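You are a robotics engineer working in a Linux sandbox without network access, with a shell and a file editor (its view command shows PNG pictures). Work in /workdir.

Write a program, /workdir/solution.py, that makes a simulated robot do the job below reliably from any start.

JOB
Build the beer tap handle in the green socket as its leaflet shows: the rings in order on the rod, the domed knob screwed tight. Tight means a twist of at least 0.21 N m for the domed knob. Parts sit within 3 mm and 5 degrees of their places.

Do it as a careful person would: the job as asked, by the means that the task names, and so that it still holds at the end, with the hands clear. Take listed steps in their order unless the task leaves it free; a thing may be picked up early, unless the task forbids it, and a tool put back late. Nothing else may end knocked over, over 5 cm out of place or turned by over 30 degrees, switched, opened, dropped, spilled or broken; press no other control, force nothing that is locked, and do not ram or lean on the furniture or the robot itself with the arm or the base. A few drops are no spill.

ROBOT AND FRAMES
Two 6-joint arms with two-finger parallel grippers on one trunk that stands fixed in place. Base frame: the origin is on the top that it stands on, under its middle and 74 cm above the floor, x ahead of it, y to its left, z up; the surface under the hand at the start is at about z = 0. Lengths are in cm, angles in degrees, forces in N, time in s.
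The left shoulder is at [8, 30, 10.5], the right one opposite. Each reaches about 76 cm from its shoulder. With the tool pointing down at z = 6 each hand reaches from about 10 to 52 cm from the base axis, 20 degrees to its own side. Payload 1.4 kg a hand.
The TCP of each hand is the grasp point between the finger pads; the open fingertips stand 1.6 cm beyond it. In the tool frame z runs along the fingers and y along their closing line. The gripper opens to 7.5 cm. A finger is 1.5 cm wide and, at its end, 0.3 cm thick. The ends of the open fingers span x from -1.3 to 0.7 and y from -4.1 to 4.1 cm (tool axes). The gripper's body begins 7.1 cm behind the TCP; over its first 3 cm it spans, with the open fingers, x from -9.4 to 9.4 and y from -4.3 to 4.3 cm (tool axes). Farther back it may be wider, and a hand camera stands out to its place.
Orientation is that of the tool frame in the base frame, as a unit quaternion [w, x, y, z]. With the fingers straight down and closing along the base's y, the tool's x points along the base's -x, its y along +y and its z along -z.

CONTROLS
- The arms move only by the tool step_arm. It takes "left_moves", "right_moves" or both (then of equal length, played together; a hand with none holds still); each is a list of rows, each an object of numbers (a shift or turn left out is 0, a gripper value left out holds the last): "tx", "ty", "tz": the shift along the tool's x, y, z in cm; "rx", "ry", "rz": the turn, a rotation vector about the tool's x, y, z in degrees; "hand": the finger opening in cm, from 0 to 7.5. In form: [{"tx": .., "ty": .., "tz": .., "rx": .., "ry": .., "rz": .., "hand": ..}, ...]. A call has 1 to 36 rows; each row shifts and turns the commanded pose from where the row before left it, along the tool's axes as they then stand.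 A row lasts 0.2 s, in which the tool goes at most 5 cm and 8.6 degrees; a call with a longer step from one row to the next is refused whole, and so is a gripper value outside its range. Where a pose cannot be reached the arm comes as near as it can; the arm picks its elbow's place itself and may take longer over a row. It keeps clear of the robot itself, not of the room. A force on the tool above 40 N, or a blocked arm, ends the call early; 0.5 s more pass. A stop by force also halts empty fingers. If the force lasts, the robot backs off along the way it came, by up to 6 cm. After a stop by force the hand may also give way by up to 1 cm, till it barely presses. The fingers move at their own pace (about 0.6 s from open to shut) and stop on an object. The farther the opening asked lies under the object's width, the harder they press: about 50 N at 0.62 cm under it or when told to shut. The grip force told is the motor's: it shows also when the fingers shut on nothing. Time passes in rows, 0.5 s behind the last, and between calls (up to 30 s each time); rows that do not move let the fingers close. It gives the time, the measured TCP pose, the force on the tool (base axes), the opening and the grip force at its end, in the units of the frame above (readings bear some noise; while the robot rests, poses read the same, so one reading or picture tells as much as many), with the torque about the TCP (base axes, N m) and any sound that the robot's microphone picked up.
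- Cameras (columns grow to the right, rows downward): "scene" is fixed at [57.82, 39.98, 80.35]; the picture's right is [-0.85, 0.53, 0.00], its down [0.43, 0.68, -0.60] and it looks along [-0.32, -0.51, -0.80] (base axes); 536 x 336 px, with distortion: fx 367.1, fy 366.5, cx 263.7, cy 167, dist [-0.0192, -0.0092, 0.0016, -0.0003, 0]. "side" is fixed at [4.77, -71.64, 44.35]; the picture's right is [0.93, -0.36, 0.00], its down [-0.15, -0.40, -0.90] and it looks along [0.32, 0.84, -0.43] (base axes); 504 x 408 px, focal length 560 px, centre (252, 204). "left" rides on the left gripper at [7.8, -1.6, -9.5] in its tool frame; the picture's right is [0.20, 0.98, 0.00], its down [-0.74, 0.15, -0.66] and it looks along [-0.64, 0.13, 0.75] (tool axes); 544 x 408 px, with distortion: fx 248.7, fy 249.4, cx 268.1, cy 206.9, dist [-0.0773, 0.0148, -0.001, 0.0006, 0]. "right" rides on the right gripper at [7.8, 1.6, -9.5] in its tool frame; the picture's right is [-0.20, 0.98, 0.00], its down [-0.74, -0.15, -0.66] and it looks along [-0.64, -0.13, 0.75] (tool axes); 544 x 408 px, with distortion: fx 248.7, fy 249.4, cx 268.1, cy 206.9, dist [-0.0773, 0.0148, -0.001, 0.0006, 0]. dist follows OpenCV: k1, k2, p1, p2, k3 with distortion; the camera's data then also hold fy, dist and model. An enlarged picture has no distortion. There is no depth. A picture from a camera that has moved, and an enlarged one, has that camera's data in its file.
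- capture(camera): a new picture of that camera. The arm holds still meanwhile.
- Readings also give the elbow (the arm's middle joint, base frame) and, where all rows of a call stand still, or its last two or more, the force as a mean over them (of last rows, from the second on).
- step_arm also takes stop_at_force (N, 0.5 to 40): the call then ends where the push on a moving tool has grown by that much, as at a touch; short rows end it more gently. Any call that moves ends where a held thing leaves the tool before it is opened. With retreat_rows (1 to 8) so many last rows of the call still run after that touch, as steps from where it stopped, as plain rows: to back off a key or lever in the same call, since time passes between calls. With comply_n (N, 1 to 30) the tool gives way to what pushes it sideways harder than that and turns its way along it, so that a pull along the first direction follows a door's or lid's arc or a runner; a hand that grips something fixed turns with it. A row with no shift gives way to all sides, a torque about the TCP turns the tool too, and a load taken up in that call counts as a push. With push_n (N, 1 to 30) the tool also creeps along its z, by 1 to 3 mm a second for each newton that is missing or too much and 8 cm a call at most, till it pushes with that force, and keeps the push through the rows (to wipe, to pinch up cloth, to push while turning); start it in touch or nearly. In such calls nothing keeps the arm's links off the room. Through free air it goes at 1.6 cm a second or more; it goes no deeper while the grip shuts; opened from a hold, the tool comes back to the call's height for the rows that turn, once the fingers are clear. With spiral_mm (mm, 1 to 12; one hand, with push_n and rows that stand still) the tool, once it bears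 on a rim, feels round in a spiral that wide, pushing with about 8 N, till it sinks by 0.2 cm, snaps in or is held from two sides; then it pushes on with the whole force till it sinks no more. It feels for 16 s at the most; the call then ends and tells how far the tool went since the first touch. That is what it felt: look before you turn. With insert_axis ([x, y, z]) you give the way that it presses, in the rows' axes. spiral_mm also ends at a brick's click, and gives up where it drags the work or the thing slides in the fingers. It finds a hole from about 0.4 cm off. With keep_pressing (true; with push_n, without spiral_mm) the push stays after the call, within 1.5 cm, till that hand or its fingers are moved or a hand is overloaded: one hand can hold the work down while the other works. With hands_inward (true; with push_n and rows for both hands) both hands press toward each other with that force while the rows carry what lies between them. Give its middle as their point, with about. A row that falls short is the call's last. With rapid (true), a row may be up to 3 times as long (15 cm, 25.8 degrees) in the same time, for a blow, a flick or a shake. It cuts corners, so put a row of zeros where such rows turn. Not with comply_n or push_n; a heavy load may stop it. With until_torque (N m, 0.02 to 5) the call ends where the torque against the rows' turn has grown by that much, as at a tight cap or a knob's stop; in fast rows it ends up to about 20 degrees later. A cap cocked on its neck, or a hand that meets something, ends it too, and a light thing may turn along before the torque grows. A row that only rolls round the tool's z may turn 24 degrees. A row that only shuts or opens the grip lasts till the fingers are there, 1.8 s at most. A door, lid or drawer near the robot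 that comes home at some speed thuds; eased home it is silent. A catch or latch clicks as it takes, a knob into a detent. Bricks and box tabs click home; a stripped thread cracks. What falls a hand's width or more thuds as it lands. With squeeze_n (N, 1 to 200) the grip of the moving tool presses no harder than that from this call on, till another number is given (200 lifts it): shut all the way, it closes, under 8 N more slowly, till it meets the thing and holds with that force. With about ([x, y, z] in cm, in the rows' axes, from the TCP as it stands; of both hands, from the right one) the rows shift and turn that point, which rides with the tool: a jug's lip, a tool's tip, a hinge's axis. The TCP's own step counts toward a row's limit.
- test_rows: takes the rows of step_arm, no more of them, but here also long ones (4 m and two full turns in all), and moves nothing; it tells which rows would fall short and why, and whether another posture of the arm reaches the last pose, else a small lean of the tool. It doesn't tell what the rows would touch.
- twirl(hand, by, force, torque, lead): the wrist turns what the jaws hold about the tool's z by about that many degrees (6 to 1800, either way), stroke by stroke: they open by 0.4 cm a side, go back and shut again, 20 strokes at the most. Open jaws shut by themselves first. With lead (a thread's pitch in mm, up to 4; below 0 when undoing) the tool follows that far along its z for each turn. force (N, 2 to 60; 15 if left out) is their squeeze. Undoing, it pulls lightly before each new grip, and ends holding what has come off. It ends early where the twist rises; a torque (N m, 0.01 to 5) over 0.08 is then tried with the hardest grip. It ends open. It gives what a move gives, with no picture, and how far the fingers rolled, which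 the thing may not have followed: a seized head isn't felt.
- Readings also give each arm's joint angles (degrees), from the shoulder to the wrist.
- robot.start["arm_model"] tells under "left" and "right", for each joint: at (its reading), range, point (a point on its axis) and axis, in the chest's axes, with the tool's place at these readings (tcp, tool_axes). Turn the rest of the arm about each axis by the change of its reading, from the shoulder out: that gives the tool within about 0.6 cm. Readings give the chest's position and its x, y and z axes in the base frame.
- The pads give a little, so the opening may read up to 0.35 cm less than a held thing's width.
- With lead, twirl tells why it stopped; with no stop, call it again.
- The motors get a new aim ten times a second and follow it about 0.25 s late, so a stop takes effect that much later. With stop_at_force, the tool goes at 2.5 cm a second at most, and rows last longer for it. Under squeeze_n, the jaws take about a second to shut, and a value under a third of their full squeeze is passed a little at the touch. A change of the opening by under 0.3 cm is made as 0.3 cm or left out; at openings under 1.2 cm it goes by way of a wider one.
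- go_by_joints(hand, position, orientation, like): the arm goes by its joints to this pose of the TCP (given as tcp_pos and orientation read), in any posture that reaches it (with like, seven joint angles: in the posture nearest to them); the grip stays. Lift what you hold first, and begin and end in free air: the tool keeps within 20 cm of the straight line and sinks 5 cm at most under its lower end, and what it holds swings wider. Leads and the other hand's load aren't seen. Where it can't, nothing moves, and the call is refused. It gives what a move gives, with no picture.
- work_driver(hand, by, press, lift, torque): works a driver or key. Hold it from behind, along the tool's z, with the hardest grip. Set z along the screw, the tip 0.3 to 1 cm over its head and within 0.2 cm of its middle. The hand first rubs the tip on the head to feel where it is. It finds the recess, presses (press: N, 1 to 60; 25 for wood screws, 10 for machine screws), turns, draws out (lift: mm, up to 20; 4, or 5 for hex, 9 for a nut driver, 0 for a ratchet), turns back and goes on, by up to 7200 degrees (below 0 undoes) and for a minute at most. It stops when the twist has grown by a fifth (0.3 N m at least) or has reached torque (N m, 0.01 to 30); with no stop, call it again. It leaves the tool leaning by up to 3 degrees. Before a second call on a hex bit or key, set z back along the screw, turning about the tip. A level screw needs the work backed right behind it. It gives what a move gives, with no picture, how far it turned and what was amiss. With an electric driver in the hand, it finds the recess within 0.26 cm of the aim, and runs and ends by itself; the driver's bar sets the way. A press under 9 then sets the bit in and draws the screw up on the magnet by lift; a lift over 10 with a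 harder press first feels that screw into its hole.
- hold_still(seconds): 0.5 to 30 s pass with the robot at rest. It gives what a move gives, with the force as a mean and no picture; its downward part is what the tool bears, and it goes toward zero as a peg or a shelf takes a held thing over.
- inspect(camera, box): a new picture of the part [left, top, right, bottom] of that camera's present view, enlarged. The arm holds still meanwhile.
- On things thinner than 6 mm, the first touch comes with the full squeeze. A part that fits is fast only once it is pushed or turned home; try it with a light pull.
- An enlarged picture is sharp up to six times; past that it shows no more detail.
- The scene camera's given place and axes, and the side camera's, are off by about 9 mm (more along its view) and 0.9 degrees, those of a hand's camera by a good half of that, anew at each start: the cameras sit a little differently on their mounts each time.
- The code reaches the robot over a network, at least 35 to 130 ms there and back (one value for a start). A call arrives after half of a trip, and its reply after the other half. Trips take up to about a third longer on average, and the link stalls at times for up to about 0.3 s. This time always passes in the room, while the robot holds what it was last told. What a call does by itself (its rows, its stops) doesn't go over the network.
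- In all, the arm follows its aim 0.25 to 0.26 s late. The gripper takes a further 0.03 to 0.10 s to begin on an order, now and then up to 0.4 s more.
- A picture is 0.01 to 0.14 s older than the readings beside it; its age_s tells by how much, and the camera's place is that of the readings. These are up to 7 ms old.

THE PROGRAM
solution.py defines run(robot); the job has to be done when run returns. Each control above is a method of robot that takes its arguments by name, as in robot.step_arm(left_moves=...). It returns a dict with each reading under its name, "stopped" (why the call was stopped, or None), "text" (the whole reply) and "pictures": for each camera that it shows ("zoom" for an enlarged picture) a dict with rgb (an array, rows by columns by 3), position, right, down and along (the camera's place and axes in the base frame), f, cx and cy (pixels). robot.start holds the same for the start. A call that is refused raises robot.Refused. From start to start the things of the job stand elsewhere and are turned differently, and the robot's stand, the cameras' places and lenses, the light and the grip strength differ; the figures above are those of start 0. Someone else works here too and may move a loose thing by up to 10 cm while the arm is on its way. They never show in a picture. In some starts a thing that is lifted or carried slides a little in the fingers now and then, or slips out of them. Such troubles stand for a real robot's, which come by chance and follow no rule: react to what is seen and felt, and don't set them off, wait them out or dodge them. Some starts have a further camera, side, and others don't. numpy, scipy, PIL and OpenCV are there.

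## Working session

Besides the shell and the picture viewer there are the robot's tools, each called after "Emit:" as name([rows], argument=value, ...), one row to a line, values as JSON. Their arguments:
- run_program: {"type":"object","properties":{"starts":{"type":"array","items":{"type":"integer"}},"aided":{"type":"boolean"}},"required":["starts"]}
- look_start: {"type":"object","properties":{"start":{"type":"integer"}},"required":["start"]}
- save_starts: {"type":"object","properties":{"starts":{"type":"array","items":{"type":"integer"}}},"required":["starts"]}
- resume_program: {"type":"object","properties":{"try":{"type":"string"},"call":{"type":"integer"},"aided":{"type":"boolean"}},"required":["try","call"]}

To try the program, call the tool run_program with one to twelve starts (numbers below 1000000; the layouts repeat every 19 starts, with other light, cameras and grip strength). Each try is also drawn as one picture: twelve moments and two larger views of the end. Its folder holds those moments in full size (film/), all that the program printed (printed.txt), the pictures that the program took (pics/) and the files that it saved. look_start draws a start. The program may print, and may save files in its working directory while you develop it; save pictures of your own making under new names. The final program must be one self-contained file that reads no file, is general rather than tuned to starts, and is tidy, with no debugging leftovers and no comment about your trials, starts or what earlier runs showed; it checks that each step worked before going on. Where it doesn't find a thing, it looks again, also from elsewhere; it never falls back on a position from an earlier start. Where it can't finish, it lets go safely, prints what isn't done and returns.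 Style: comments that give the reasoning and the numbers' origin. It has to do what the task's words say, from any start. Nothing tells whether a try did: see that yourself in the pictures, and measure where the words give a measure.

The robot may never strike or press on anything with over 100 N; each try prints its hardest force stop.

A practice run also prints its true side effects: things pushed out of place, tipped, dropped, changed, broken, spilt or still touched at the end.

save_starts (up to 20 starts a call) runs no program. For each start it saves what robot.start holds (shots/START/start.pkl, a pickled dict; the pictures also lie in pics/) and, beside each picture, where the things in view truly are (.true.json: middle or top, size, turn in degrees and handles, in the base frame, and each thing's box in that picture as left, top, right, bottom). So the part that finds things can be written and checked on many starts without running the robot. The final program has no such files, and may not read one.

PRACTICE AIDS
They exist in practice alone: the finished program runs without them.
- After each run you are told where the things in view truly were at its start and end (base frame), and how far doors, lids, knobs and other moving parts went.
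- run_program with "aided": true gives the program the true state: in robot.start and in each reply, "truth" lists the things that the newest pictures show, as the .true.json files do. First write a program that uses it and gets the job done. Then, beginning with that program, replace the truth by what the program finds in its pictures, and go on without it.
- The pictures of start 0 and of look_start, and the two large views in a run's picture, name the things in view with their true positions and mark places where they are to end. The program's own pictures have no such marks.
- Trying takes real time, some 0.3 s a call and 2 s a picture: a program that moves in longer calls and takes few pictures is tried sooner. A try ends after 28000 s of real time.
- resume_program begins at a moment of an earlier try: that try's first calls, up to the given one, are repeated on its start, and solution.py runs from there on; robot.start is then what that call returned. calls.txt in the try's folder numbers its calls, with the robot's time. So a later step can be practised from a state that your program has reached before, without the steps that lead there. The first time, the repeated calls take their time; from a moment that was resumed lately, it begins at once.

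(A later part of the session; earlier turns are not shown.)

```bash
        agreement = shared / (own + 3)
        foot = ndimage.median_filter(np.where(agreement.max(0) > 0.55, feet[agreement.argmax(0)], feet[-1] + 4), 5)
        return np.clip((self.XS[:, None] + 0.5 - foot) * slope, 0, 27)
E
cat > src/f_find.py <<'E'


# ---------------------------------------------------------------- finding things

CELLS = grid(np.arange(7, 56, 2.0), np.arange(-48, 42, 2.0), [1.0])      # the table within the arms' reach


class Finder:
    """Knows where things are, and moves the hand cameras about to find out."""

    def __init__(self, robot):
        self.robot = robot
        self.right, self.left = self.arms = [Arm(robot, "right"), Arm(robot, "left")]
        self.room = Room(self.arms)
        self.random = np.random.default_rng(0)
        self.socket = self.holder = None                   # their poses on the table
        self.loose = list(PARTS)                           # the parts that are not yet on the rod
        self.things = {}                                   # kind: pose, for those whose place is known
        self.last_seen = {}                                # kind: where to begin looking for it
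        self.pictures = {arm: [] for arm in self.arms}     # whole pictures, for the map

    # -- getting about

    def go(self, arm, pose, skip=()):
        q, slack = arm.solve(pose.p, pose.R)
        if slack[0] < 0 or not arm.travel(q[0], self.room, skip):
            raise Trouble(f"the {arm.name} arm finds no free way")

    def park(self, arm):
        rest = Pose(arm.chain.points[0] * [1, 1, 0] + [19, 7 * arm.side, 22], aim(15 * arm.side, 25))
        if np.linalg.norm(arm.tool().p - rest.p) > 5:
            self.go(arm, rest)

    def use(self, arm):
        """Only one arm is ever out over the work."""
        self.park(self.left if arm is self.right else self.right)

    def viewpoints(self, arm, points, heights, count=600):
        """Free postures with the TCP at these heights from which the points are in sight, nearest ones only."""
        target, mount = points.mean(0), arm.true_mount()
        R = aim(arm.bearing(target) + self.random.uniform(-75, 75, count), self.random.uniform(6, 32, count))
        arm.lens.pose = mount
        rays = np.einsum("nij,nj->ni", R, arm.lens.rays(self.random.uniform([110, 30], [430, 170], (count, 2))))
        offset = R @ mount.p
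        distance = (self.random.uniform(*heights, count) + offset[:, 2] - target[2]) / np.maximum(-rays[:, 2], 0.05)
        p = target - rays * distance[:, None] - offset
        arm.lens.hidden = arm.hand_mask(arm.lens)
        good = arm.lens.shows(arm.lens.pixels((points - p[:, None]) @ R), 8).all(1) & (distance > 8) & (distance < 60)
        if not good.any():
            return []
        q, slack = arm.solve(p[good], R[good])
        free = (slack > 6) & (arm.clearance(q, self.room) > 2.2)
        return list(q[free & (distance[good] < distance[good][free].min(initial=99) + 14)])

    def tour(self, arm, points, heights, count, visited=()):
        """Stops at count viewpoints on the points, as unlike each other and those visited as can be."""
        choices, stops = self.viewpoints(arm, points, heights), []
        for _ in range(min(count, len(choices))):
            gaps = [min([np.linalg.norm(q - other) for other in [*visited, *stops]], default=-np.linalg.norm(q - arm.q))
                    for q in choices]
            stops.append(choices.pop(int(np.argmax(gaps))))
        self.use(arm)
        while stops:
            if arm.travel(stops.pop(int(np.argmin([np.linalg.norm(q - arm.q) for q in stops]))), self.room):
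                yield

    def look_round(self, arm):
        view = arm.look()
        self.pictures[arm].append(view)
        return view

    def chart(self):
        for arm, views in self.pictures.items():
            for view in views:                             # the calibration may have improved since
                view.pose = arm.camera(view.q)
        self.room.chart(list(self.pictures.values()), self.socket.p)

    # -- the socket, which is screwed down and serves as the fixed mark

    def sight_socket(self, arm, guess, reach):
        """Enlarges the socket and gives its pose as this arm sees it, or None, and the picture."""
        view = arm.look(guess(rectangle(4 + reach / 2, 1)))
        along = unit(guess.p - view.pose.p)
        poses = [Pose(guess.p + k * reach * along, spin(a * reach) @ guess.R)
                 for k in (-0.5, 0, 0.5) for a in (-1.2, 0, 1.2)]
        pose, _ = match(view, socket_outline, poses, reach)
        pose, share = fit([(view, socket_outline)], pose, [1, 1, 1, 0.1, 0.1, 0.1], spans=(12, 10, 8, 6, 4, 3, 2, 2))
        self.trace("socket", "", view, socket_outline, pose, share)
        return (pose if share > 0.65 else None), view

    def find_socket(self):
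        """Looks across the table for a green patch of the plate's size, and checks its outline in an enlargement."""
        for arm, yaw in itertools.product(self.arms, (45, 15, 60, 30)):
            self.use(arm)
            place = arm.chain.points[0] * [1, 1, 0] + [19, -yaw / 8 * arm.side, 22]
            q, slack = arm.solve(place, aim(-yaw * arm.side, 25))
            if slack[0] < 2 or not arm.travel(q[0], self.room):
                continue
            top = TopView(self.look_round(arm), PLATE_TOP, 20)
            boxes = [cv2.minAreaRect(np.float32(blob[:, :2])) for level in (0.04, 0.07, 0.12)   # sheen pales the green
                     for blob in top.blobs(top.shade[..., 2] > level, 25, 130)]
            boxes.sort(key=lambda box: np.abs(np.sort(box[1]) - 2 * PLATE_HALF).sum())
            for (x, y), (a, b), angle in boxes[:4]:
                pose, _ = self.sight_socket(arm, Pose(np.array([x, y, 0]), spin(wrap(angle + 90 * (a > b), 180))), 2.5)
                if pose is not None and pose.lean() < 12:
                    self.socket = Pose(pose.p * [1, 1, 0], spin(pose.yaw()))
                    self.room.posts.update(plate=(*pose.p[:2], 5.4, 1.1), boss=(*pose.p[:2], 2.0, SOCKET_TOP))
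                    return
        raise Trouble("the green socket was not found")

    def calibrate(self, arm, heights, count):
        """Sights the socket from count more postures, and fits the arm's errors to all sightings."""
        wanted = len(arm.sightings) + count
        for _ in range(3):
            visited = [sighting[0] for sighting in arm.sightings]
            for _ in self.tour(arm, self.socket(grid([-4, 4], [-5, 5], [0, 2])), heights, wanted - len(visited), visited):
                if arm.tcp_in_camera is None:
                    arm.sight_fingers()
                pose, view = self.sight_socket(arm, self.socket, 5.0 if len(arm.sightings) < 2 else 2.0)
                if pose is not None:
                    arm.sightings.append((view.q, self.socket @ pose.inverse() @ view.pose, self.socket(1.5 * UP)))
                    arm.calibrate()
                if self.room.map is None:
                    self.look_round(arm)
            if len(arm.sightings) >= wanted:
                break

    # -- the loose parts

    def note(self, kind, pose):
        for other in [k for k, old in self.things.items() if np.linalg.norm(old.p - pose.p) < 2.5]:
            self.forget(other)
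        self.things[kind], self.last_seen[kind] = pose, pose.p
        self.room.posts[kind.name] = (*pose.p[:2], kind.radius, kind.height)

    def forget(self, kind):
        self.things.pop(kind, None)
        self.room.posts.pop(kind.name, None)

    def recognise(self, view, kind, point, reach):
        """The pose of this part if it stands within reach of the point, and how well it fits (over 0.55: it is there)."""
        pose = Pose(point - kind.height / 2 * UP, EYE)
        for slide in (reach, 0.6):
            pose, _ = match(view, kind.outline, [view.set_down(pose, kind.height / 2)], slide)
        pose, share = fit([(view, kind.outline)], view.set_down(pose, kind.height / 2), [0.5, 0.5, 0.25, 0.003, 0.003, 0.001])
        eye = pose.inverse()(view.pose.p)
        near = np.arctan2(eye[1], eye[0])
        top = arc(kind.height * UP * (1 if kind.bore else 0.8), 0.95, 24)
        table = arc(0 * UP, kind.radius + 1.2, 24, near - 2, near + 2)
        top, table = (np.median(view.sample(view.pixels(pose(rows[:, :3]))), 0) for rows in (top, table))
        odd = np.sum(np.square((shade(top - table) - kind.colour) / [0.3, 0.3, 0.07]))    # light and sheen vary so much
        self.trace("recognise", kind.name, view, kind.outline, pose, share, odd)
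        return pose, share - 0.04 * odd - 0.3 * max(abs(pose.p[2]) - 0.5, 0)

    def examine(self, arm, point):
        """Enlarges a spot on the table and notes what stands there."""
        view = arm.look(point + grid([-4.5, 4.5], [-4.5, 4.5], [-1, 2]))
        if self.holder is None:
            guesses = [Pose(point - 1.2 * UP, spin(yaw)) for yaw in range(0, 90, 6)]
            pose = view.set_down(match(view, holder_outline, guesses, 3.0)[0], 1.2)
            pose, share = fit([(view, holder_outline)], pose, [0.5, 0.5, 0.3, 0.003, 0.003, 0.1], spans=(12, 10, 8, 6, 4, 3, 2, 2))
            self.trace("holder", "", view, holder_outline, pose, share)
            if share > 0.58:
                self.holder = pose
                self.room.posts.update(holder=(*pose.p[:2], 3.2, HOLDER_TOP), rod=(*pose.p[:2], 4.5, 17))
                return
        fits = [(*self.recognise(view, kind, point, 2.8), kind) for kind in self.loose]
        pose, score, kind = max(fits, key=lambda entry: entry[1])
        if score > 0.55:
            self.note(kind, pose)

    def scan(self, arm):
        """Examines the spots that show from where the arm stands and that no known thing explains."""
        view = self.look_round(arm)
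        top = TopView(view, 1.2, 10)
        spots = [*top.spots(3.7)[:12], *(top.spots(5.2)[:5] if self.holder is None else [])]
        examined = []
        for point in spots:
            new = all(np.linalg.norm(point - other) > 2 for other in examined)
            if new and self.room.distance(point[None], ["table", "rod", "plate"])[0] > 0.3:
                examined.append(point)
                self.examine(arm, point)
        return view

    def lookout(self, arm, wanted, count=400):
        """The posture that shows most of the wanted weight of the table's cells, and how much that is."""
        base = arm.chain.points[0] * [1, 1, 0]
        bearing, reach = self.random.uniform(-75, 35, count) * arm.side, self.random.uniform(14, 36, count)
        height = np.minimum(self.random.uniform(12, 36, count), self.random.uniform(21, 23, count))
        p = base + reach[:, None] * spin(bearing)[:, :, 0] + np.outer(height, UP)
        R = aim(bearing + self.random.uniform(-100, 100, count), self.random.uniform(0, 30, count))
        q, slack = arm.solve(p, R)
        good = (slack > 4) & (arm.clearance(q, self.room) > 2)
        arm.lens.pose = arm.true_mount()
        arm.lens.hidden = arm.hand_mask(arm.lens)
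        gain = in_plain_view(arm.lens, (CELLS - p[:, None]) @ R) @ wanted * good
        return gain.max(), q[gain.argmax()], arm

    def search(self, found, centre, spread):
        """Scans from ever new places, first round centre and then farther out, till found() holds. Tells if it does."""
        wanted = np.exp(-np.linalg.norm(CELLS - centre, axis=1) / spread) * (self.room.distance(CELLS, ["table"]) > 0)
        for _ in range(20):
            if found():
                return True
            right, left = (self.lookout(arm, wanted) for arm in self.arms)
            gain, posture, arm = left if left[0] > 2 * right[0] and self.left.ready() else right
            self.use(arm)
            if gain > 0 and arm.travel(posture, self.room):
                wanted[in_plain_view(self.scan(arm), CELLS)] *= 0.15
        return found()

    def place_of(self, kind):
        if not self.search(lambda: kind in self.things, self.last_seen.get(kind, self.socket.p), 12):
            raise Trouble(f"the {kind.name} was not found")
        return self.things[kind]

    # -- the rod

    def fit_rod(self, views):
        """The rod's pose in its holder, whose hole lets it lean by up to 15 degrees."""
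        pivot = 0.8 * UP
        outline, middle = about(rod_outline, pivot), self.holder(HOLDER_FLOOR * UP + pivot)
        leans = [rot(np.radians(lean)) for lean in grid(*[np.arange(-15, 15.1, 1.5)] * 2, [0]) if np.linalg.norm(lean) < 16]
        guesses = [match(view, outline, [Pose(middle, R) for R in leans], 0.1)[0] for view in views]
        fits = [fit([(view, outline) for view in views], guess, [0.2, 0.2, 0.1, 0.03, 0.03, 0.001]) for guess in guesses]
        pose, share = max(fits, key=lambda entry: entry[1])
        self.trace("rod", "", views[-1], outline, pose, share)
        return pose @ Pose(-pivot, EYE) if share > 0.5 else None

    def find_rod(self):
        """Looks at the rod from two sides, and from more if that does not settle it."""
        if not self.search(lambda: self.holder is not None, self.socket.p, 15):
            raise Trouble("the rod's holder was not found")
        points, views = self.holder(np.vstack([rectangle(2, 1), rectangle(1.5, 17)])), []
        for _ in range(3):
            views += [self.right.look(self.holder(np.vstack([rectangle(2, 1), rectangle(3.5, 17)])))
                      for _ in self.tour(self.right, points, (21.5, 23), 2, [view.q for view in views])]
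            rod = self.fit_rod(views) if len(views) > 1 else None
            if rod is not None:
                self.room.posts["rod"] = (*rod(ROD_LENGTH / 2 * UP)[:2], 1 + rod.lean() / 7, 17)
                return rod
        raise Trouble("the rod was not seen in its holder")

    def trace(self, *args):
        pass


def in_plain_view(view, points):
    """Whether a part at each of these points would show whole and large enough to be noticed."""
    return view.shows(view.pixels(points), 22) & (np.linalg.norm(points - view.pose.p, axis=-1) < 44)
E
rm src/f_job.py
python3 - <<'E'
p='/workdir/src/a_head.py'; s=open(p).read()
s=s.replace('''    def lean(self):''','''    def yaw(self):
        """Degrees from the base's x to the x axis, seen from above."""
        return np.degrees(np.arctan2(self.R[1, 0], self.R[0, 0]))

    def lean(self):''')
open(p,'w').write(s)
p='/workdir/src/c_vision.py'; s=open(p).read()
a=s.index('    def on_level'); b=s.index('    def shows')
s=s[:a]+'''    def set_down(self, pose, height):
        """Slides an upright thing along the line of sight to its point at this height, till it stands on the table."""
        ray = pose(height * UP) - self.pose.p
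        return pose.shifted(-ray * pose.p[2] / ray[2])

'''+s[b:]
open(p,'w').write(s)
p='/workdir/src/d_arm.py'; s=open(p).read()
s=s.replace('''    def calibrate(self):''','''    def bearing(self, point):
        """Degrees from the base's x to the point, seen from the shoulder."""
        return np.degrees(np.arctan2(*(point - self.chain.points[0])[1::-1]))

    def ready(self):
        return len(self.sightings) >= 3 and self.tcp_in_camera is not None

    def calibrate(self):''')
s=s.replace('''            self.tcp_in_camera = pose.p
        return share > 0.5
''','''            self.tcp_in_camera = pose.p
''')
open(p,'w').write(s)
E
cat > src/g_job.py <<'E'


# ---------------------------------------------------------------- the job

# The wrist reaches the top of the rod only with the fingers leaning outward, so all is gripped at this tilt.
TILT = 25
GRASP_HEIGHT = 1.9       # of the TCP over a part's foot: the fingertips, 1.6 cm beyond, stay just above that
ROD_GRASP = 10.6         # over the rod's foot: as low as it can be with the rod's tip clear of the palm
HOVER = 4.0              # lifts fingertips and load over the tallest part
PITCH, KNOB_START = 0.125, 17.0          # the rod's M8 thread, and the height of the knob's foot where it begins
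TIGHT, TORQUE_AIM = 0.21, 0.34           # N m; the aim leaves room for the reading's error, about 0.08


def hold(axis_point, yaw, tilt=TILT, behind=None):
    """The tool's pose for holding an upright thing. The pads' middle lies 1 cm beyond the TCP."""
    behind = np.sin(np.radians(tilt)) if behind is None else behind
    return Pose(axis_point - behind * spin(yaw)[:, 0], aim(yaw, tilt))


def opening(kind):
    return 2 * kind.radius + 1.6


class Job(Finder):
    def __init__(self, robot):
        super().__init__(robot)
        self.undone = ["core rod"] + [kind.name for kind in PARTS]
        self.stack_top = ROD_SEAT + FERRULE_TOP
        self.held = None                 # (arm, kind, its pose in the tool's axes) while a part is carried

    def build(self):
        self.prepare()
        self.persist("core rod", self.set_rod, self.rod_stands)
        for ring in RINGS:
            self.persist(ring.name, lambda: self.thread(ring), lambda: self.sits(ring))
        self.persist(KNOB.name, self.screw_on, lambda: self.sits(KNOB))

    def persist(self, name, step, worked, tries=6):
        """Does a step till the pictures show that it has worked."""
        for _ in range(tries):
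            try:
                step()
                if worked():
                    self.undone.remove(name)
                    return
                print(f"The {name} is not seen in its place.")
            except Trouble as trouble:
                print(f"Trouble with the {name}: {trouble}.")
                self.recover()
        raise Trouble(f"the {name} did not get to its place in {tries} tries")

    def prepare(self):
        """Finds everything, and learns the arms' errors while the socket is still bare."""
        for arm in self.arms:            # a hand may start astride the rod, so it goes straight up
            arm.glide(Pose(arm.tool().p + 8.8 * UP, aim(0, 22)))
        self.find_socket()
        self.calibrate(self.right, (21.5, 23), 5)
        self.calibrate(self.left, (21.5, 23), 5)
        if not self.right.ready():
            raise Trouble("the right hand's camera could not be calibrated")
        self.chart()
        self.rod = self.find_rod()
        self.room.least_height = 2.4     # with the 1.5 cm that every way keeps, this clears any part
        self.search(lambda: len(self.things) == len(PARTS), self.socket.p, 25)
        self.chart()
        self.calibrate(self.right, (6, 14), 5)

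    # -- moves that all steps use

    def best_heading(self, arm, poses, width, skip, headings=None):
        """The heading at which the tool takes all of poses(heading) most freely, and its merit (negative: none does)."""
        bearing = arm.bearing(poses(0)[0].p)
        headings = bearing + np.arange(-100, 101, 5) if headings is None else np.array(headings)
        tried = [pose for h in headings for pose in poses(h)]
        q, slack = arm.solve(np.array([t.p for t in tried]), np.array([t.R for t in tried]))
        slack = slack.reshape(len(headings), -1).min(1)
        room = arm.clearance(q, self.room, width, skip).reshape(len(headings), -1).min(1)
        merit = np.minimum(room, 2.5) + np.minimum(slack, 20) / 20 + 1 - np.abs(wrap(headings - bearing, 360)) / 180
        merit[(room < 0.3) | (slack < 3)] = -1
        return headings[merit.argmax()], merit.max()

    def sink(self, arm, top, start, depth, step, give=0.5):
        """Lowers the tool under the pose top, from start to depth, till it lags by give. Returns how far it is down.

        The arm yields about 5 N/cm, so the lag tells of a touch long before the force reading does.
        """
        for asked in np.linspace(start, depth, int((depth - start) / step) + 2)[1:]:
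            arm.glide(top.shifted(-asked * UP), 0.6, free=False)
            sunk = top.p[2] - arm.tool().p[2]
            if asked - sunk > give:
                break
        return sunk

    def work_in(self, arm, top, depth, step):
        """Sinks a part into its fit, with a tremor wherever it catches. Returns how far it is down."""
        sunk = 0.0
        for _ in range(5):
            sunk = self.sink(arm, top, min(sunk, depth), depth, step)
            if sunk > depth - 0.2:
                break
            caught = sunk
            arm.shake()
            sunk = top.p[2] - arm.tool().p[2]
            if sunk < caught + 0.25:
                break
        return sunk

    def let_go(self, arm, width):
        """Opens where the hand stands, and leaves: level if the rod may be between the fingers, else upward."""
        now = arm.tool()
        arm.glide(now, free=False)
        arm.grip(width)
        arm.load, self.held = arm.load[:0], None
        if arm.clearance([arm.q], self.room, 0, [name for name in self.room.posts if name != "rod"] + ["table"]) < 1:
            arm.glide(now.shifted(0.7 * UP - 5.5 * spin(heading(now.R))[:, 0]))
        elif now.p[2] < GRASP_HEIGHT + HOVER:
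            arm.glide(now.shifted((GRASP_HEIGHT + HOVER - now.p[2]) * UP))

    def recover(self):
        """After trouble: a part that is still in the fingers is set down, and the hand gets clear."""
        for arm in self.arms:
            try:
                if self.held and self.held[0] is arm:
                    arm.call([{}, {}])
                    if arm.width > self.held[1].radius:
                        self.put_down(*self.held)
                    else:
                        self.last_seen[self.held[1]] = arm.tool().p * [1, 1, 0]
                self.let_go(arm, 6.5)
            except Trouble as trouble:
                print(f"While getting clear: {trouble}.")

    # -- the rod

    def take_rod(self):
        """Grips the rod along its lean, sets it upright and lifts it out. Gives its pose in the tool's axes."""
        arm, rod = self.right, self.rod or self.find_rod()
        self.rod, upright = None, Pose(self.holder.p + HOLDER_FLOOR * UP, EYE)

        def poses(yaw):
            grasp = hold(ROD_GRASP * UP, yaw)
            return [rod @ hold(ROD_GRASP * UP, yaw, behind=6), rod @ grasp, upright @ grasp, (upright @ grasp).shifted(3.2 * UP)]

        yaw, merit = self.best_heading(arm, poses, 5, ["rod"])
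        if merit < 0:
            raise Trouble("no free grasp on the rod")
        self.use(arm)
        arm.grip(6.5)
        self.go(arm, poses(yaw)[0])
        view = arm.look(rod(np.vstack([rectangle(2, 2), rectangle(1, ROD_LENGTH)])))
        near, share = fit([(view, rod_outline)], rod, [0.15, 0.15, 0.1, 0.015, 0.015, 0.001], spans=(8, 6, 4, 3, 2, 2))
        self.trace("rod near", "", view, rod_outline, near, share)
        if share < 0.35:
            raise Trouble("the rod is not where it was")
        rod = near
        _, grasp, raised, lifted = poses(yaw)
        arm.glide(grasp, 1.0)
        arm.settle(grasp, 0.08, 4)
        grip = arm.tool().inverse() @ rod
        arm.grip(0)
        if not 0.5 < arm.width < 1.4:
            raise Trouble("the rod is not in the fingers")
        arm.glide(raised, 0.5, free=False)
        arm.glide(lifted, 0.7)
        return grip

    def over_socket(self, grip, yaws):
        """Holds the rod 1.2 cm over the socket, where its foot shows against the dark hole, and measures its grip anew."""
        arm, pivot = self.right, ROD_GRASP * UP

        def poses(yaw):
            return [Pose(self.socket.p + z * UP, spin(yaw)) @ grip.inverse() for z in (SOCKET_TOP + 1.2, ROD_SEAT)]

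        offset = heading(poses(0)[0].R)
        yaw, merit = self.best_heading(arm, lambda h: poses(h - offset), 5, ["rod"], None if yaws is None else yaws + offset)
        if merit < 0:
            raise Trouble("no free way to hold the rod over the socket")
        hover = poses(yaw - offset)[0]
        arm.load = grip(rectangle(FERRULE, 0))
        self.go(arm, hover, ["rod", "table"])
        arm.settle(hover, 0.1, 3)
        expected, outline = arm.tool() @ grip @ Pose(pivot, EYE), about(foot_outline, pivot)
        view = arm.look((arm.tool() @ grip)(grid([-2, 2], [-2, 2], [0, 5])))
        view.hidden[:] = 0
        fits = []
        for turn in range(-30, 30, 10):
            prior = expected @ Pose(np.zeros(3), spin(turn))
            guess, _ = match(view, outline, [prior], 1.0)
            fits.append(fit([(view, outline)], guess, [0.1, 0.1, 0.15, 0.03, 0.03, 0.15], prior))
        pose, share = max(fits, key=lambda entry: entry[1])
        self.trace("foot", "", view, outline, pose, share)
        if share < 0.45:
            raise Trouble("the rod's foot is not seen under the hand")
        return arm.tool().inverse() @ pose @ Pose(-pivot, EYE)

    def set_rod(self):
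        arm = self.right
        grip = self.over_socket(self.take_rod(), None)
        for attempt in range(8):
            grip = self.over_socket(grip, self.socket.yaw() + np.arange(-180, 180, 60))
            # Later tries vary a little, in case the picture misleads the same way each time.
            off = self.random.normal(0, min(attempt, 2) / 2, 3)
            yaw = (arm.tool() @ grip).yaw()
            yaw += 3 * off[2] - wrap(yaw - self.socket.yaw(), 60)
            top = Pose(self.socket.p + [0.07 * off[0], 0.07 * off[1], SOCKET_TOP + 0.3], spin(yaw)) @ grip.inverse()
            arm.glide(top, 0.6)
            arm.settle(top)
            depth = SOCKET_TOP + 0.3 - ROD_SEAT
            if self.work_in(arm, top, depth + 0.6, 0.3) > depth - 0.4:
                self.room.posts["rod"] = (*self.socket.p[:2], 0.6, TIP_HEIGHT)
                return self.let_go(arm, 6.5)
            arm.glide(top.shifted(0.9 * UP), 0.6)
        raise Trouble("the rod's foot does not enter the socket")

    def rod_stands(self):
        seat = Pose(self.socket.p + ROD_SEAT * UP, EYE)
        view = self.right.look(seat(np.vstack([rectangle(2, 2), rectangle(1, ROD_LENGTH)])))
        pose, share = fit([(view, rod_outline)], seat, [0.05, 0.05, 0.3, 0.02, 0.02, 0.001])
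        self.trace("rod stands", "", view, rod_outline, pose, share)
        return share > 0.45 and abs(pose.p[2] - ROD_SEAT) < 0.3 and pose.lean() < 4

    # -- picking up and setting down

    def grasp_plan(self, arm, kind, foot, tilt):
        def poses(yaw):
            return [hold(foot + (GRASP_HEIGHT + rise) * UP, yaw, tilt) for rise in (0, HOVER)]
        return self.best_heading(arm, poses, opening(kind), [kind.name, "table"])

    def fetch(self, kind):
        """Gets the part into the right hand at the working tilt. Where that is hemmed in, the part is moved first."""
        for _ in range(4):
            foot = self.place_of(kind).p
            plans = [(*self.grasp_plan(self.right, kind, foot, TILT), self.right, TILT)]
            if plans[0][1] < 2.6:
                for arm, tilt in itertools.product(filter(Arm.ready, self.arms), (-20, -10, 0, 10, TILT, 35, 42)):
                    yaw, merit = self.grasp_plan(arm, kind, foot, tilt)
                    plans.append((yaw, merit - 0.7 - abs(tilt - 15) / 100, arm, tilt))
            yaw, merit, arm, tilt = max(plans, key=lambda plan: plan[1])
            if merit < 0:
                raise Trouble(f"no free grasp on the {kind.name}")
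            if self.approach(arm, kind, yaw, tilt):
                grip = self.pick(arm, kind, yaw, tilt)
                if arm is self.right and tilt == TILT:
                    return grip
                self.put_down(arm, kind, grip)
        raise Trouble(f"the {kind.name} keeps changing its place")

    def approach(self, arm, kind, yaw, tilt):
        """Hovers over the part and looks from close by. Tells whether it still stands there."""
        foot = self.things[kind].p
        self.use(arm)
        arm.grip(opening(kind))
        self.go(arm, hold(foot + (GRASP_HEIGHT + HOVER) * UP, yaw, tilt))
        view = arm.look(foot + kind.box(2.0))
        pose, score = self.recognise(view, kind, foot + kind.height / 2 * UP, 1.5)
        self.forget(kind)
        if score > 0.5:
            self.note(kind, pose)
        return score > 0.5 and np.linalg.norm((pose.p - foot)[:2]) < 1.0

    def pick(self, arm, kind, yaw, tilt):
        """Takes the part off the table and gives its pose in the tool's axes."""
        # A ring that narrows upward is only held by friction on its slope, and only safely by its lowest rim:
        # the fingertips rest on the table, square to its middle, and squeeze gently so as not to pop it out.
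        tapers = kind.bore and kind.wall[-1][0] < kind.wall[0][0]
        foot = self.things[kind].p
        above = hold(foot + (GRASP_HEIGHT + 0.5) * UP, yaw, tilt, 0.0 if tapers else None)
        arm.glide(above, 1.0)
        arm.settle(above, 0.07, 4)
        self.sink(arm, above, 0, 1.6 if tapers else 0.5, 0.3, 0.3)
        grip = arm.tool().inverse() @ Pose(foot, spin(yaw))
        self.forget(kind)
        arm.grip(0, 12 if tapers else 40)
        self.held = arm, kind, grip
        arm.glide(above.shifted((HOVER - 0.3) * UP), 1.0)
        return self.in_hand(arm, kind, grip, arm.look((arm.tool() @ grip)(kind.box(0.8))))

    def in_hand(self, arm, kind, grip, view):
        """The held part's pose in the tool's axes, which was last known to be grip."""
        view.hidden[:] = 0
        expected, pivot = arm.tool() @ grip, (arm.tool() @ grip)(0.8 * UP)
        poses = [expected.turned(rot(np.radians(swing) * arm.tool().R[:, 1]), pivot) for swing in (0, -6, 6, -12, 12)]
        pose, _ = match(view, kind.outline, poses, 1.0)
        pose, share = fit([(view, kind.outline)], pose, [0.2, 0.1, 0.1, 0.02, 0.06, 0.001], expected)
        self.trace("in hand", kind.name, view, kind.outline, pose, share)
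        if share < 0.5 or arm.width < 1.4 * kind.radius:
            raise Trouble(f"the {kind.name} is not seen in the fingers")
        grip = arm.tool().inverse() @ pose
        arm.load, self.held = grip(kind.corners(8)), (arm, kind, grip)
        return grip

    def put_down(self, arm, kind, grip):
        """Sets the held part on a free spot where the right hand can take it easily."""
        free = np.minimum(self.room.distance(CELLS, ["table"]), 8) - 0.08 * np.linalg.norm(CELLS - arm.tool().p, axis=1)
        for spot in CELLS[np.argsort(-free)[:120]] * [1, 1, 0]:
            def poses(yaw):
                return [Pose(spot + z * UP, spin(yaw)) @ grip.inverse() for z in (HOVER, 0.6)]
            if self.grasp_plan(self.right, kind, spot, TILT)[1] > 3.8:
                yaw, merit = self.best_heading(arm, poses, opening(kind), ["table"])
                if merit > 3:
                    break
        else:
            raise Trouble(f"no free spot for the {kind.name}")
        hover, low = poses(yaw)
        self.go(arm, hover)
        arm.glide(low, 1.0)
        self.sink(arm, low, 0, 1.6, 0.3, 0.3)
        self.note(kind, Pose(spot, EYE))
        self.let_go(arm, opening(kind))

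    # -- the rings

    def over_tip(self, kind, grip, yaw):
        """Brings the held part 4 mm over the rod's tip, both measured in one picture. Gives the tool's pose there."""
        arm, tip = self.right, Pose(self.socket.p + TIP_HEIGHT * UP, spin(yaw))
        self.go(arm, tip.shifted(2.2 * UP) @ grip.inverse())       # from 2 cm up, the part does not hide the tip
        view = arm.look(np.vstack([(arm.tool() @ grip)(kind.box(0.4)), tip(rectangle(1, -3))]))
        grip = self.in_hand(arm, kind, grip, view)
        outline = functools.partial(tip_outline, bare=min(4.0, TIP_HEIGHT - self.stack_top - 0.3))
        seen, share = fit([(view, outline)], tip, [0.1, 0.15, 0.03, 0.005, 0.005, 0.001], spans=(8, 6, 4, 3, 2, 2))
        self.trace("tip", kind.name, view, outline, seen, share)
        return Pose((seen if share > 0.5 else tip).p + 0.4 * UP, tip.R) @ grip.inverse()

    def put_on(self, kind, yaw, depth, enough):
        """Lowers the held part over the rod's tip by depth, or at least by enough. Gives the pose it began from."""
        arm = self.right
        for attempt in range(5):
            top = self.over_tip(kind, self.held[2], yaw)
            top = top.shifted(self.random.normal(0, 0.04 * min(attempt, 2), 3) * [1, 1, 0])
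            arm.glide(top, 0.6)
            arm.settle(top)
            if self.work_in(arm, top, depth, 0.35) > enough:
                return top
            arm.glide(top.shifted(1.8 * UP), 0.6)
        raise Trouble(f"the {kind.name} does not go onto the rod")

    def on_rod(self, grip, heights, swings=(0,)):
        """The best heading for holding a part on the rod at these heights, and its merit."""
        def poses(yaw):
            return [Pose(self.socket.p + z * UP, spin(yaw + s)) @ grip.inverse() for z in heights for s in swings]
        return self.best_heading(self.right, poses, 5.8, ["rod", "stack"])

    def thread(self, kind):
        arm = self.right
        # Down to its seat, or till the rod's tip nears the palm; from there it slides.
        lowest = max(self.stack_top, TIP_HEIGHT - 8.8)
        yaw, merit = self.on_rod(self.fetch(kind), (TIP_HEIGHT + 2.2, lowest))
        if merit < 0:
            raise Trouble(f"the {kind.name} cannot be held over the rod")
        depth = min(2.6, TIP_HEIGHT + 0.4 - lowest)                # past the shoulder under the thread, where it may catch
        top = self.put_on(kind, yaw, depth, depth - 0.5)
        self.sink(arm, top, depth, TIP_HEIGHT + 0.4 - lowest, 1.2, 0.8)
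        self.let_go(arm, opening(kind))

    def sits(self, kind):
        """Whether the part shows on top of the stack. If so, it counts to the stack from now on."""
        seat = Pose(self.socket.p + self.stack_top * UP, EYE)
        view = self.right.look(seat(kind.box(1.0)))
        pose, share = fit([(view, kind.outline)], seat, [0.08, 0.08, 0.15, 0.01, 0.01, 0.001])
        self.trace("sits", kind.name, view, kind.outline, pose, share)
        if share < 0.45 or np.linalg.norm(pose.p - seat.p) > 0.3:
            return False
        self.stack_top += kind.height
        self.room.posts["stack"] = (*self.socket.p[:2], 2.1, self.stack_top)
        self.loose.remove(kind)
        return True

    # -- the knob

    def screw_on(self):
        """Turns the knob stroke by stroke. The hand leans, so a stroke swings all of it round the rod."""
        arm, grip = self.right, self.fetch(KNOB)
        for swing in (55, 45, 35, 25):
            middle, merit = self.on_rod(grip, (KNOB_START + 0.5, self.stack_top), (-swing, 0, swing))
            if merit > 2.5:
                break
        top = self.put_on(KNOB, middle, 1.5, TIP_HEIGHT + 0.4 - KNOB_START - 0.2)
        grip = self.held[2]
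        axis, height, turned_from, idle = (top @ grip).p * [1, 1, 0], KNOB_START, middle, []

        def turn(start, end, z, free):
            poses = [Pose(axis + z * UP, spin(yaw)) @ grip.inverse() for yaw in np.linspace(start, end, int(abs(end - start) / 6) + 2)[1:]]
            postures, slack = arm.solve(np.array([pose.p for pose in poses]), np.array([pose.R for pose in poses]), arm.q)
            if slack.min() < 0:
                raise Trouble("the wrist cannot make the stroke")
            arm.follow(postures, free)
            return poses[-1]

        for _ in range(int(11 * 180 / swing)):             # it takes about six turns
            if height > self.stack_top + PITCH / 2:        # running down, in a light grip that slips at the seat
                turn(turned_from, middle - swing, height - 0.35, False)
                idle.append(arm.torque[2])                 # what the joints' friction reads as
                height -= PITCH * (turned_from - middle + swing) / 360
                self.trace_knob(height, idle[-1])
            else:
                height = self.stack_top
                for yaw in np.arange(turned_from, middle - swing + 1, -5):
                    turn(yaw, yaw - 5, height - 0.2, False)
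                    twist = arm.torque[2] - np.median(idle[:12])
                    self.trace_knob(height, twist)
                    if twist > TORQUE_AIM:
                        print(f"The knob is tight: {twist:.2f} N m, where {TIGHT} are asked.")
                        return self.let_go(arm, opening(KNOB))
            arm.glide(arm.tool(), free=False)
            arm.grip(opening(KNOB))
            self.held, turned_from = None, middle + swing
            arm.settle(turn(middle - swing, turned_from, height, True), 0.08, 2)
            arm.grip(0, 15 if height > self.stack_top + PITCH / 2 else 45)
            if arm.width < 1.4 * KNOB.radius:
                raise Trouble("the knob is no longer on the rod")
        raise Trouble("the knob does not get tight")

    def trace_knob(self, *args):
        pass


def run(robot):
    job = Job(robot)
    try:
        job.build()
        print("The tap handle is built.")
    except Trouble as trouble:
        print(f"Giving up: {trouble}. Not done: {', '.join(job.undone)}.")
        job.recover()
    for arm in job.arms:
        try:
            job.park(arm)
        except Trouble as trouble:
            print(f"While parking: {trouble}.")
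E
sed -i 's/^import itertools/import functools\nimport itertools/' src/a_head.py
cat > dev/dbg.py <<'E'

# ======================= development only
import pickle, time, traceback
np.set_printoptions(precision=2,suppress=True,linewidth=170)
LOG=[]; TRUTH={}; NOTE=['']; JOB=[]; LINES=[]; KEEP=[]
_print=print
def log(*a): LINES.append(' '.join(str(x) for x in a))
def print(*a):
    t=f'[{JOB[0].robot.n} {JOB[0].robot.t:.0f}s] '+' '.join(str(x) for x in a); log('>>>',t); KEEP.append(t)
def _truth(r):
    for t in r.get('truth') or []:
        if t['name'] not in('leaflet','pale slat'): TRUTH[t['name']]=t
class Spy:
    def __init__(s,robot): s._r=robot; s.start=robot.start; s.Refused=robot.Refused; s.n=0; s.t=0; _truth(robot.start); s.rod0=TRUTH.get('core rod')
    def __getattr__(s,name):
        f=getattr(s._r,name)
        def g(**k):
            r=f(**k); s.n+=1; _truth(r); s.t=r.get('time',s.t)
            for key in r:
                if 'sound' in key and r[key]: log('SOUND',s.n,r[key])
            for l in r['text'].split('\n'):
                if 'sound' in l.lower() or 'thud' in l or 'crack' in l: log('SOUND',s.n,l[:150])
            if r.get('stopped'): log('STOP',s.n,r['stopped'])
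            return r
        return g
_look=Arm.look
def look(self,points=None):
    v=_look(self,points)
    LOG.append(dict(kind='view',n=self.robot.n,arm=self.name,wide=points is None,q=v.q,pose=(v.pose.p,v.pose.R),tool=(self.tool().p,self.tool().R),f=v.f,c=v.centre,dist=v.dist,rgb=v.rgb,hidden=np.packbits(v.hidden),width=self.width,truth=dict(TRUTH),note=NOTE[0]))
    v.entry=LOG[-1]; v.entry['i']=len(LOG)-1
    return v
Arm.look=look
def dump(job):
    S=None if job.socket is None else (job.socket.p,job.socket.R)
    pickle.dump(dict(log=LOG,socket=S,posts=job.room.posts,map=None if job.room.map is None else np.float16(job.room.map),start={k:v for k,v in job.robot.start.items()},arms={a.name:dict(errors=a.errors,tcp=a.tcp_in_camera,sightings=[(q,p.p,p.R,m) for q,p,m in a.sightings]) for a in job.arms}),open('log.pkl','wb'))
    open('trace.txt','w').write('\n'.join(LINES)+'\n')
def W(job):
    S0=(np.round((np.array(job.robot.rod0['centre'])-[3,3,0])/5)*5+[3-5.5,3+12,0])*[1,1,0]
    return job.socket@Pose(-S0,EYE)
def trace(self,what,name,view,outline,pose,share,odd=None):
    if odd is not None and share-.04*odd<.45 and len(self.loose)>1 and sys._getframe(2).f_code.co_name!='approach': return
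    view.entry.setdefault('fits',[]).append((what,name,placed(outline,view,pose)[0],(pose.p,pose.R),share)); view.entry['note']=what+' '+name
    txt=f'[{self.robot.n} v{view.entry["i"]} {view.entry["arm"][0]}] {what} {name[:5]} {share:.2f} lean {pose.lean():.1f} yaw {pose.yaw():.0f}'+('' if odd is None else f' odd {odd:.1f}')
    if self.socket is not None: txt+=' at %s'%(pose.p-self.socket.p)
    if TRUTH and self.socket is not None:
        if name in TRUTH and what!='tip':
            t=TRUTH[name]; txt+=' err %s t%d'%(pose(UP*t['size'][2]/2)-W(self)(t['centre']),t['tilt'])
        elif what[:3] in('rod','foo'):
            t=TRUTH['core rod']; mid={'rod':7.4,'foot':8.2-ROD_GRASP}.get(what,8.2); txt+=' err %s t%d yawerr %.1f'%(pose(mid*UP)-W(self)(t['centre']),t['tilt'],wrap(pose.yaw()-self.socket.yaw()-t['yaw']-90,60))
    log(txt)
import sys
Finder.trace=trace
def trace_knob(self,h,t): log(f'[{self.robot.n}] knob h {h:.2f} T {t:.2f} F {self.right.force} w {self.right.width}')
Job.trace_knob=trace_knob
_sink=Job.sink
def sink(self,arm,top,start,depth,step,give=.5):
    r=_sink(self,arm,top,start,depth,step,give); log(f'   sink {r:.2f} of {start:.2f}..{depth:.2f} F{arm.force}'); return r
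Job.sink=sink
_init=Job.__init__
def init(self,robot): _init(self,robot); JOB.append(self)
Job.__init__=init
def _wrap(name):
    f=getattr(Job,name)
    def g(self,*a,**k):
        log(f'[{self.robot.n} {self.robot.t:.0f}s] -- {name}',*[getattr(x,'name',None) or (round(float(x)) if np.isscalar(x) else '') for x in a]); return f(self,*a,**k)
    setattr(Job,name,g)
for _n in ('calibrate','search','find_rod','take_rod','approach','put_down','recover','chart'): _wrap(_n)
_run=run
def run(robot):
    try: _run(Spy(robot))
    except Exception: KEEP.append(traceback.format_exc()[-700:]); log(traceback.format_exc())
    finally:
        dump(JOB[0]); _print('\n'.join(KEEP),'cpu %.0f'%time.process_time())
E
sed -i 's/\[bdefg\]_/[bdefg]_/' dev/load.py; ./build.sh dev/dbg.py
```

```text
1555 solution.py
```

Emit:
run_program(starts=[24,22], aided=true)

```text
start 24: the program ran to its end; ended at 311 s after 271 calls; force stops 0; side effects: none; picture: runs/019_start24/film.png
truly, at the start (base frame, cm): core rod middle [43.0, -26.6, 8.6], turned -74.0 degrees; brown foot ring middle [14.1, -23.7, 1.1], turned -120.0 degrees; pale ring middle [39.8, -34.9, 0.8], turned 119.0 degrees; red cone ring middle [47.6, -2.6, 1.2], turned 55.0 degrees; black ring middle [22.0, -20.2, 0.8], turned -109.0 degrees; label barrel middle [32.0, 0.5, 1.5], turned 171.0 degrees; oak shoulder ring middle [48.3, -29.1, 0.8], turned -97.0 degrees; domed knob middle [47.3, -17.3, 1.6], turned -35.0 degrees; red sleeve middle [34.5, 28.0, 3.8], turned 90.0 degrees; black thumb nut middle [37.5, 41.0, 12.5], turned -90.0 degrees; clamp washer middle [37.5, 41.0, 10.7], turned 90.0 degrees; worn sleeve middle [37.5, 41.0, 6.2], turned 90.0 degrees; wide green sleeve middle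 [41.5, 19.0, 3.8], turned 90.0 degrees; leaflet middle [61.9, 41.0, 13.3], turned -90.0 degrees; leaflet middle [62.4, -17.5, 13.3], turned -90.0 degrees; pale slat middle [21.9, -50.6, 2.3], turned 0.0 degrees
truly, at the end (base frame, cm): core rod middle [20.5, -25.4, 0.9], turned -120.0 degrees; brown foot ring middle [13.2, -24.0, 1.1], turned -134.0 degrees; pale ring middle [39.8, -34.9, 0.8], turned 119.0 degrees; red cone ring middle [47.6, -2.6, 1.2], turned 55.0 degrees; black ring middle [16.6, -24.5, 0.8], turned -68.0 degrees; label barrel middle [32.0, 0.5, 1.5], turned 171.0 degrees; oak shoulder ring middle [48.3, -29.1, 0.8], turned -97.0 degrees; domed knob middle [47.3, -17.3, 1.6], turned -35.0 degrees; black thumb nut middle [37.5, 41.0, 12.5], turned -90.0 degrees; clamp washer middle [37.5, 41.0, 10.7], turned 90.0 degrees; worn sleeve middle [37.5, 41.0, 6.2], turned 90.0 degrees; red sleeve middle [34.5, 28.0, 3.8], turned 90.0 degrees; pale slat middle [21.9, -50.6, 2.3], turned 0.0 degrees; pale slat middle [21.9, -54.8, 2.3], turned 0.0 degrees; wide green sleeve middle [41.5, 19.0, 3.8], turned 90.0 degrees; pale slat middle [21.9, -59.0, 2.3], turned 0.0 degrees
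[182 188s] Trouble with the core rod: no free way to hold the rod over the socket.
[198 212s] Trouble with the core rod: the rod was not seen in its holder.
[214 233s] Trouble with the core rod: the rod was not seen in its holder.
[230 253s] Trouble with the core rod: the rod was not seen in its holder.
[246 276s] Trouble with the core rod: the rod was not seen in its holder.
[262 298s] Trouble with the core rod: the rod was not seen in its holder.
[266 304s] Giving up: the core rod did not get to its place in 6 tries. Not done: core rod, brown foot ring, pale ring, red cone ring, black ring, label barrel, oak shoulder ring, domed knob. cpu 43

start 22: the program ran to its end; ended at 214 s after 177 calls; force stops 0; side effects: none; picture: runs/019_start22/film.png
truly, at the start (base frame, cm): core rod middle [43.6, -28.4, 8.6], turned -72.0 degrees; brown foot ring middle [36.5, 10.4, 1.1], turned 117.0 degrees; pale ring middle [48.1, -27.7, 0.8], turned 58.0 degrees; red cone ring middle [23.7, -15.5, 1.2], turned -166.0 degrees; black ring middle [27.8, -30.9, 0.8], turned -57.0 degrees; label barrel middle [30.5, -20.0, 1.5], turned 6.0 degrees; oak shoulder ring middle [40.3, -40.8, 0.8], turned 4.0 degrees; domed knob middle [47.8, -14.3, 1.6], turned -174.0 degrees; red sleeve middle [34.5, 28.0, 3.8], turned 90.0 degrees; black thumb nut middle [37.5, 41.0, 12.5], turned -90.0 degrees; clamp washer middle [37.5, 41.0, 10.7], turned 90.0 degrees; worn sleeve middle [37.5, 41.0, 6.2], turned 90.0 degrees; wide green sleeve middle [41.5, 19.0, 3.8], turned 90.0 degrees; leaflet middle [61.9, 41.0, 13.3], turned -90.0 degrees; pale slat middle [21.9, -50.6, 2.3], turned 0.0 degrees; leaflet middle [62.9, -6.6, 13.3], turned -89.0 degrees
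truly, at the end (base frame, cm): core rod middle [39.7, -13.9, 9.8], turned -32.0 degrees; brown foot ring middle [36.5, 10.4, 1.1], turned 117.0 degrees; pale ring middle [48.1, -27.7, 0.8], turned 58.0 degrees; red cone ring middle [23.7, -15.5, 1.2], turned -166.0 degrees; black ring middle [27.8, -30.9, 0.8], turned -57.0 degrees; label barrel middle [30.5, -20.0, 1.5], turned 6.0 degrees; oak shoulder ring middle [40.3, -40.8, 0.8], turned 4.0 degrees; domed knob middle [47.8, -14.3, 1.6], turned -174.0 degrees; black thumb nut middle [37.5, 41.0, 12.5], turned -90.0 degrees; clamp washer middle [37.5, 41.0, 10.7], turned 90.0 degrees; worn sleeve middle [37.5, 41.0, 6.2], turned 90.0 degrees; red sleeve middle [34.5, 28.0, 3.8], turned 90.0 degrees; pale slat middle [21.9, -50.6, 2.3], turned 0.0 degrees; pale slat middle [21.9, -54.8, 2.3], turned 0.0 degrees; pale slat middle [21.9, -59.0, 2.3], turned 0.0 degrees; wide green sleeve middle [41.5, 19.0, 3.8], turned 90.0 degrees
[88 93s] Trouble with the core rod: no free way to hold the rod over the socket.
[104 114s] Trouble with the core rod: the rod was not seen in its holder.
[120 137s] Trouble with the core rod: the rod was not seen in its holder.
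[136 157s] Trouble with the core rod: the rod was not seen in its holder.
[152 179s] Trouble with the core rod: the rod was not seen in its holder.
[168 202s] Trouble with the core rod: the rod was not seen in its holder.
[172 208s] Giving up: the core rod did not get to its place in 6 tries. Not done: core rod, brown foot ring, pale ring, red cone ring, black ring, label barrel, oak shoulder ring, domed knob. cpu 26
```

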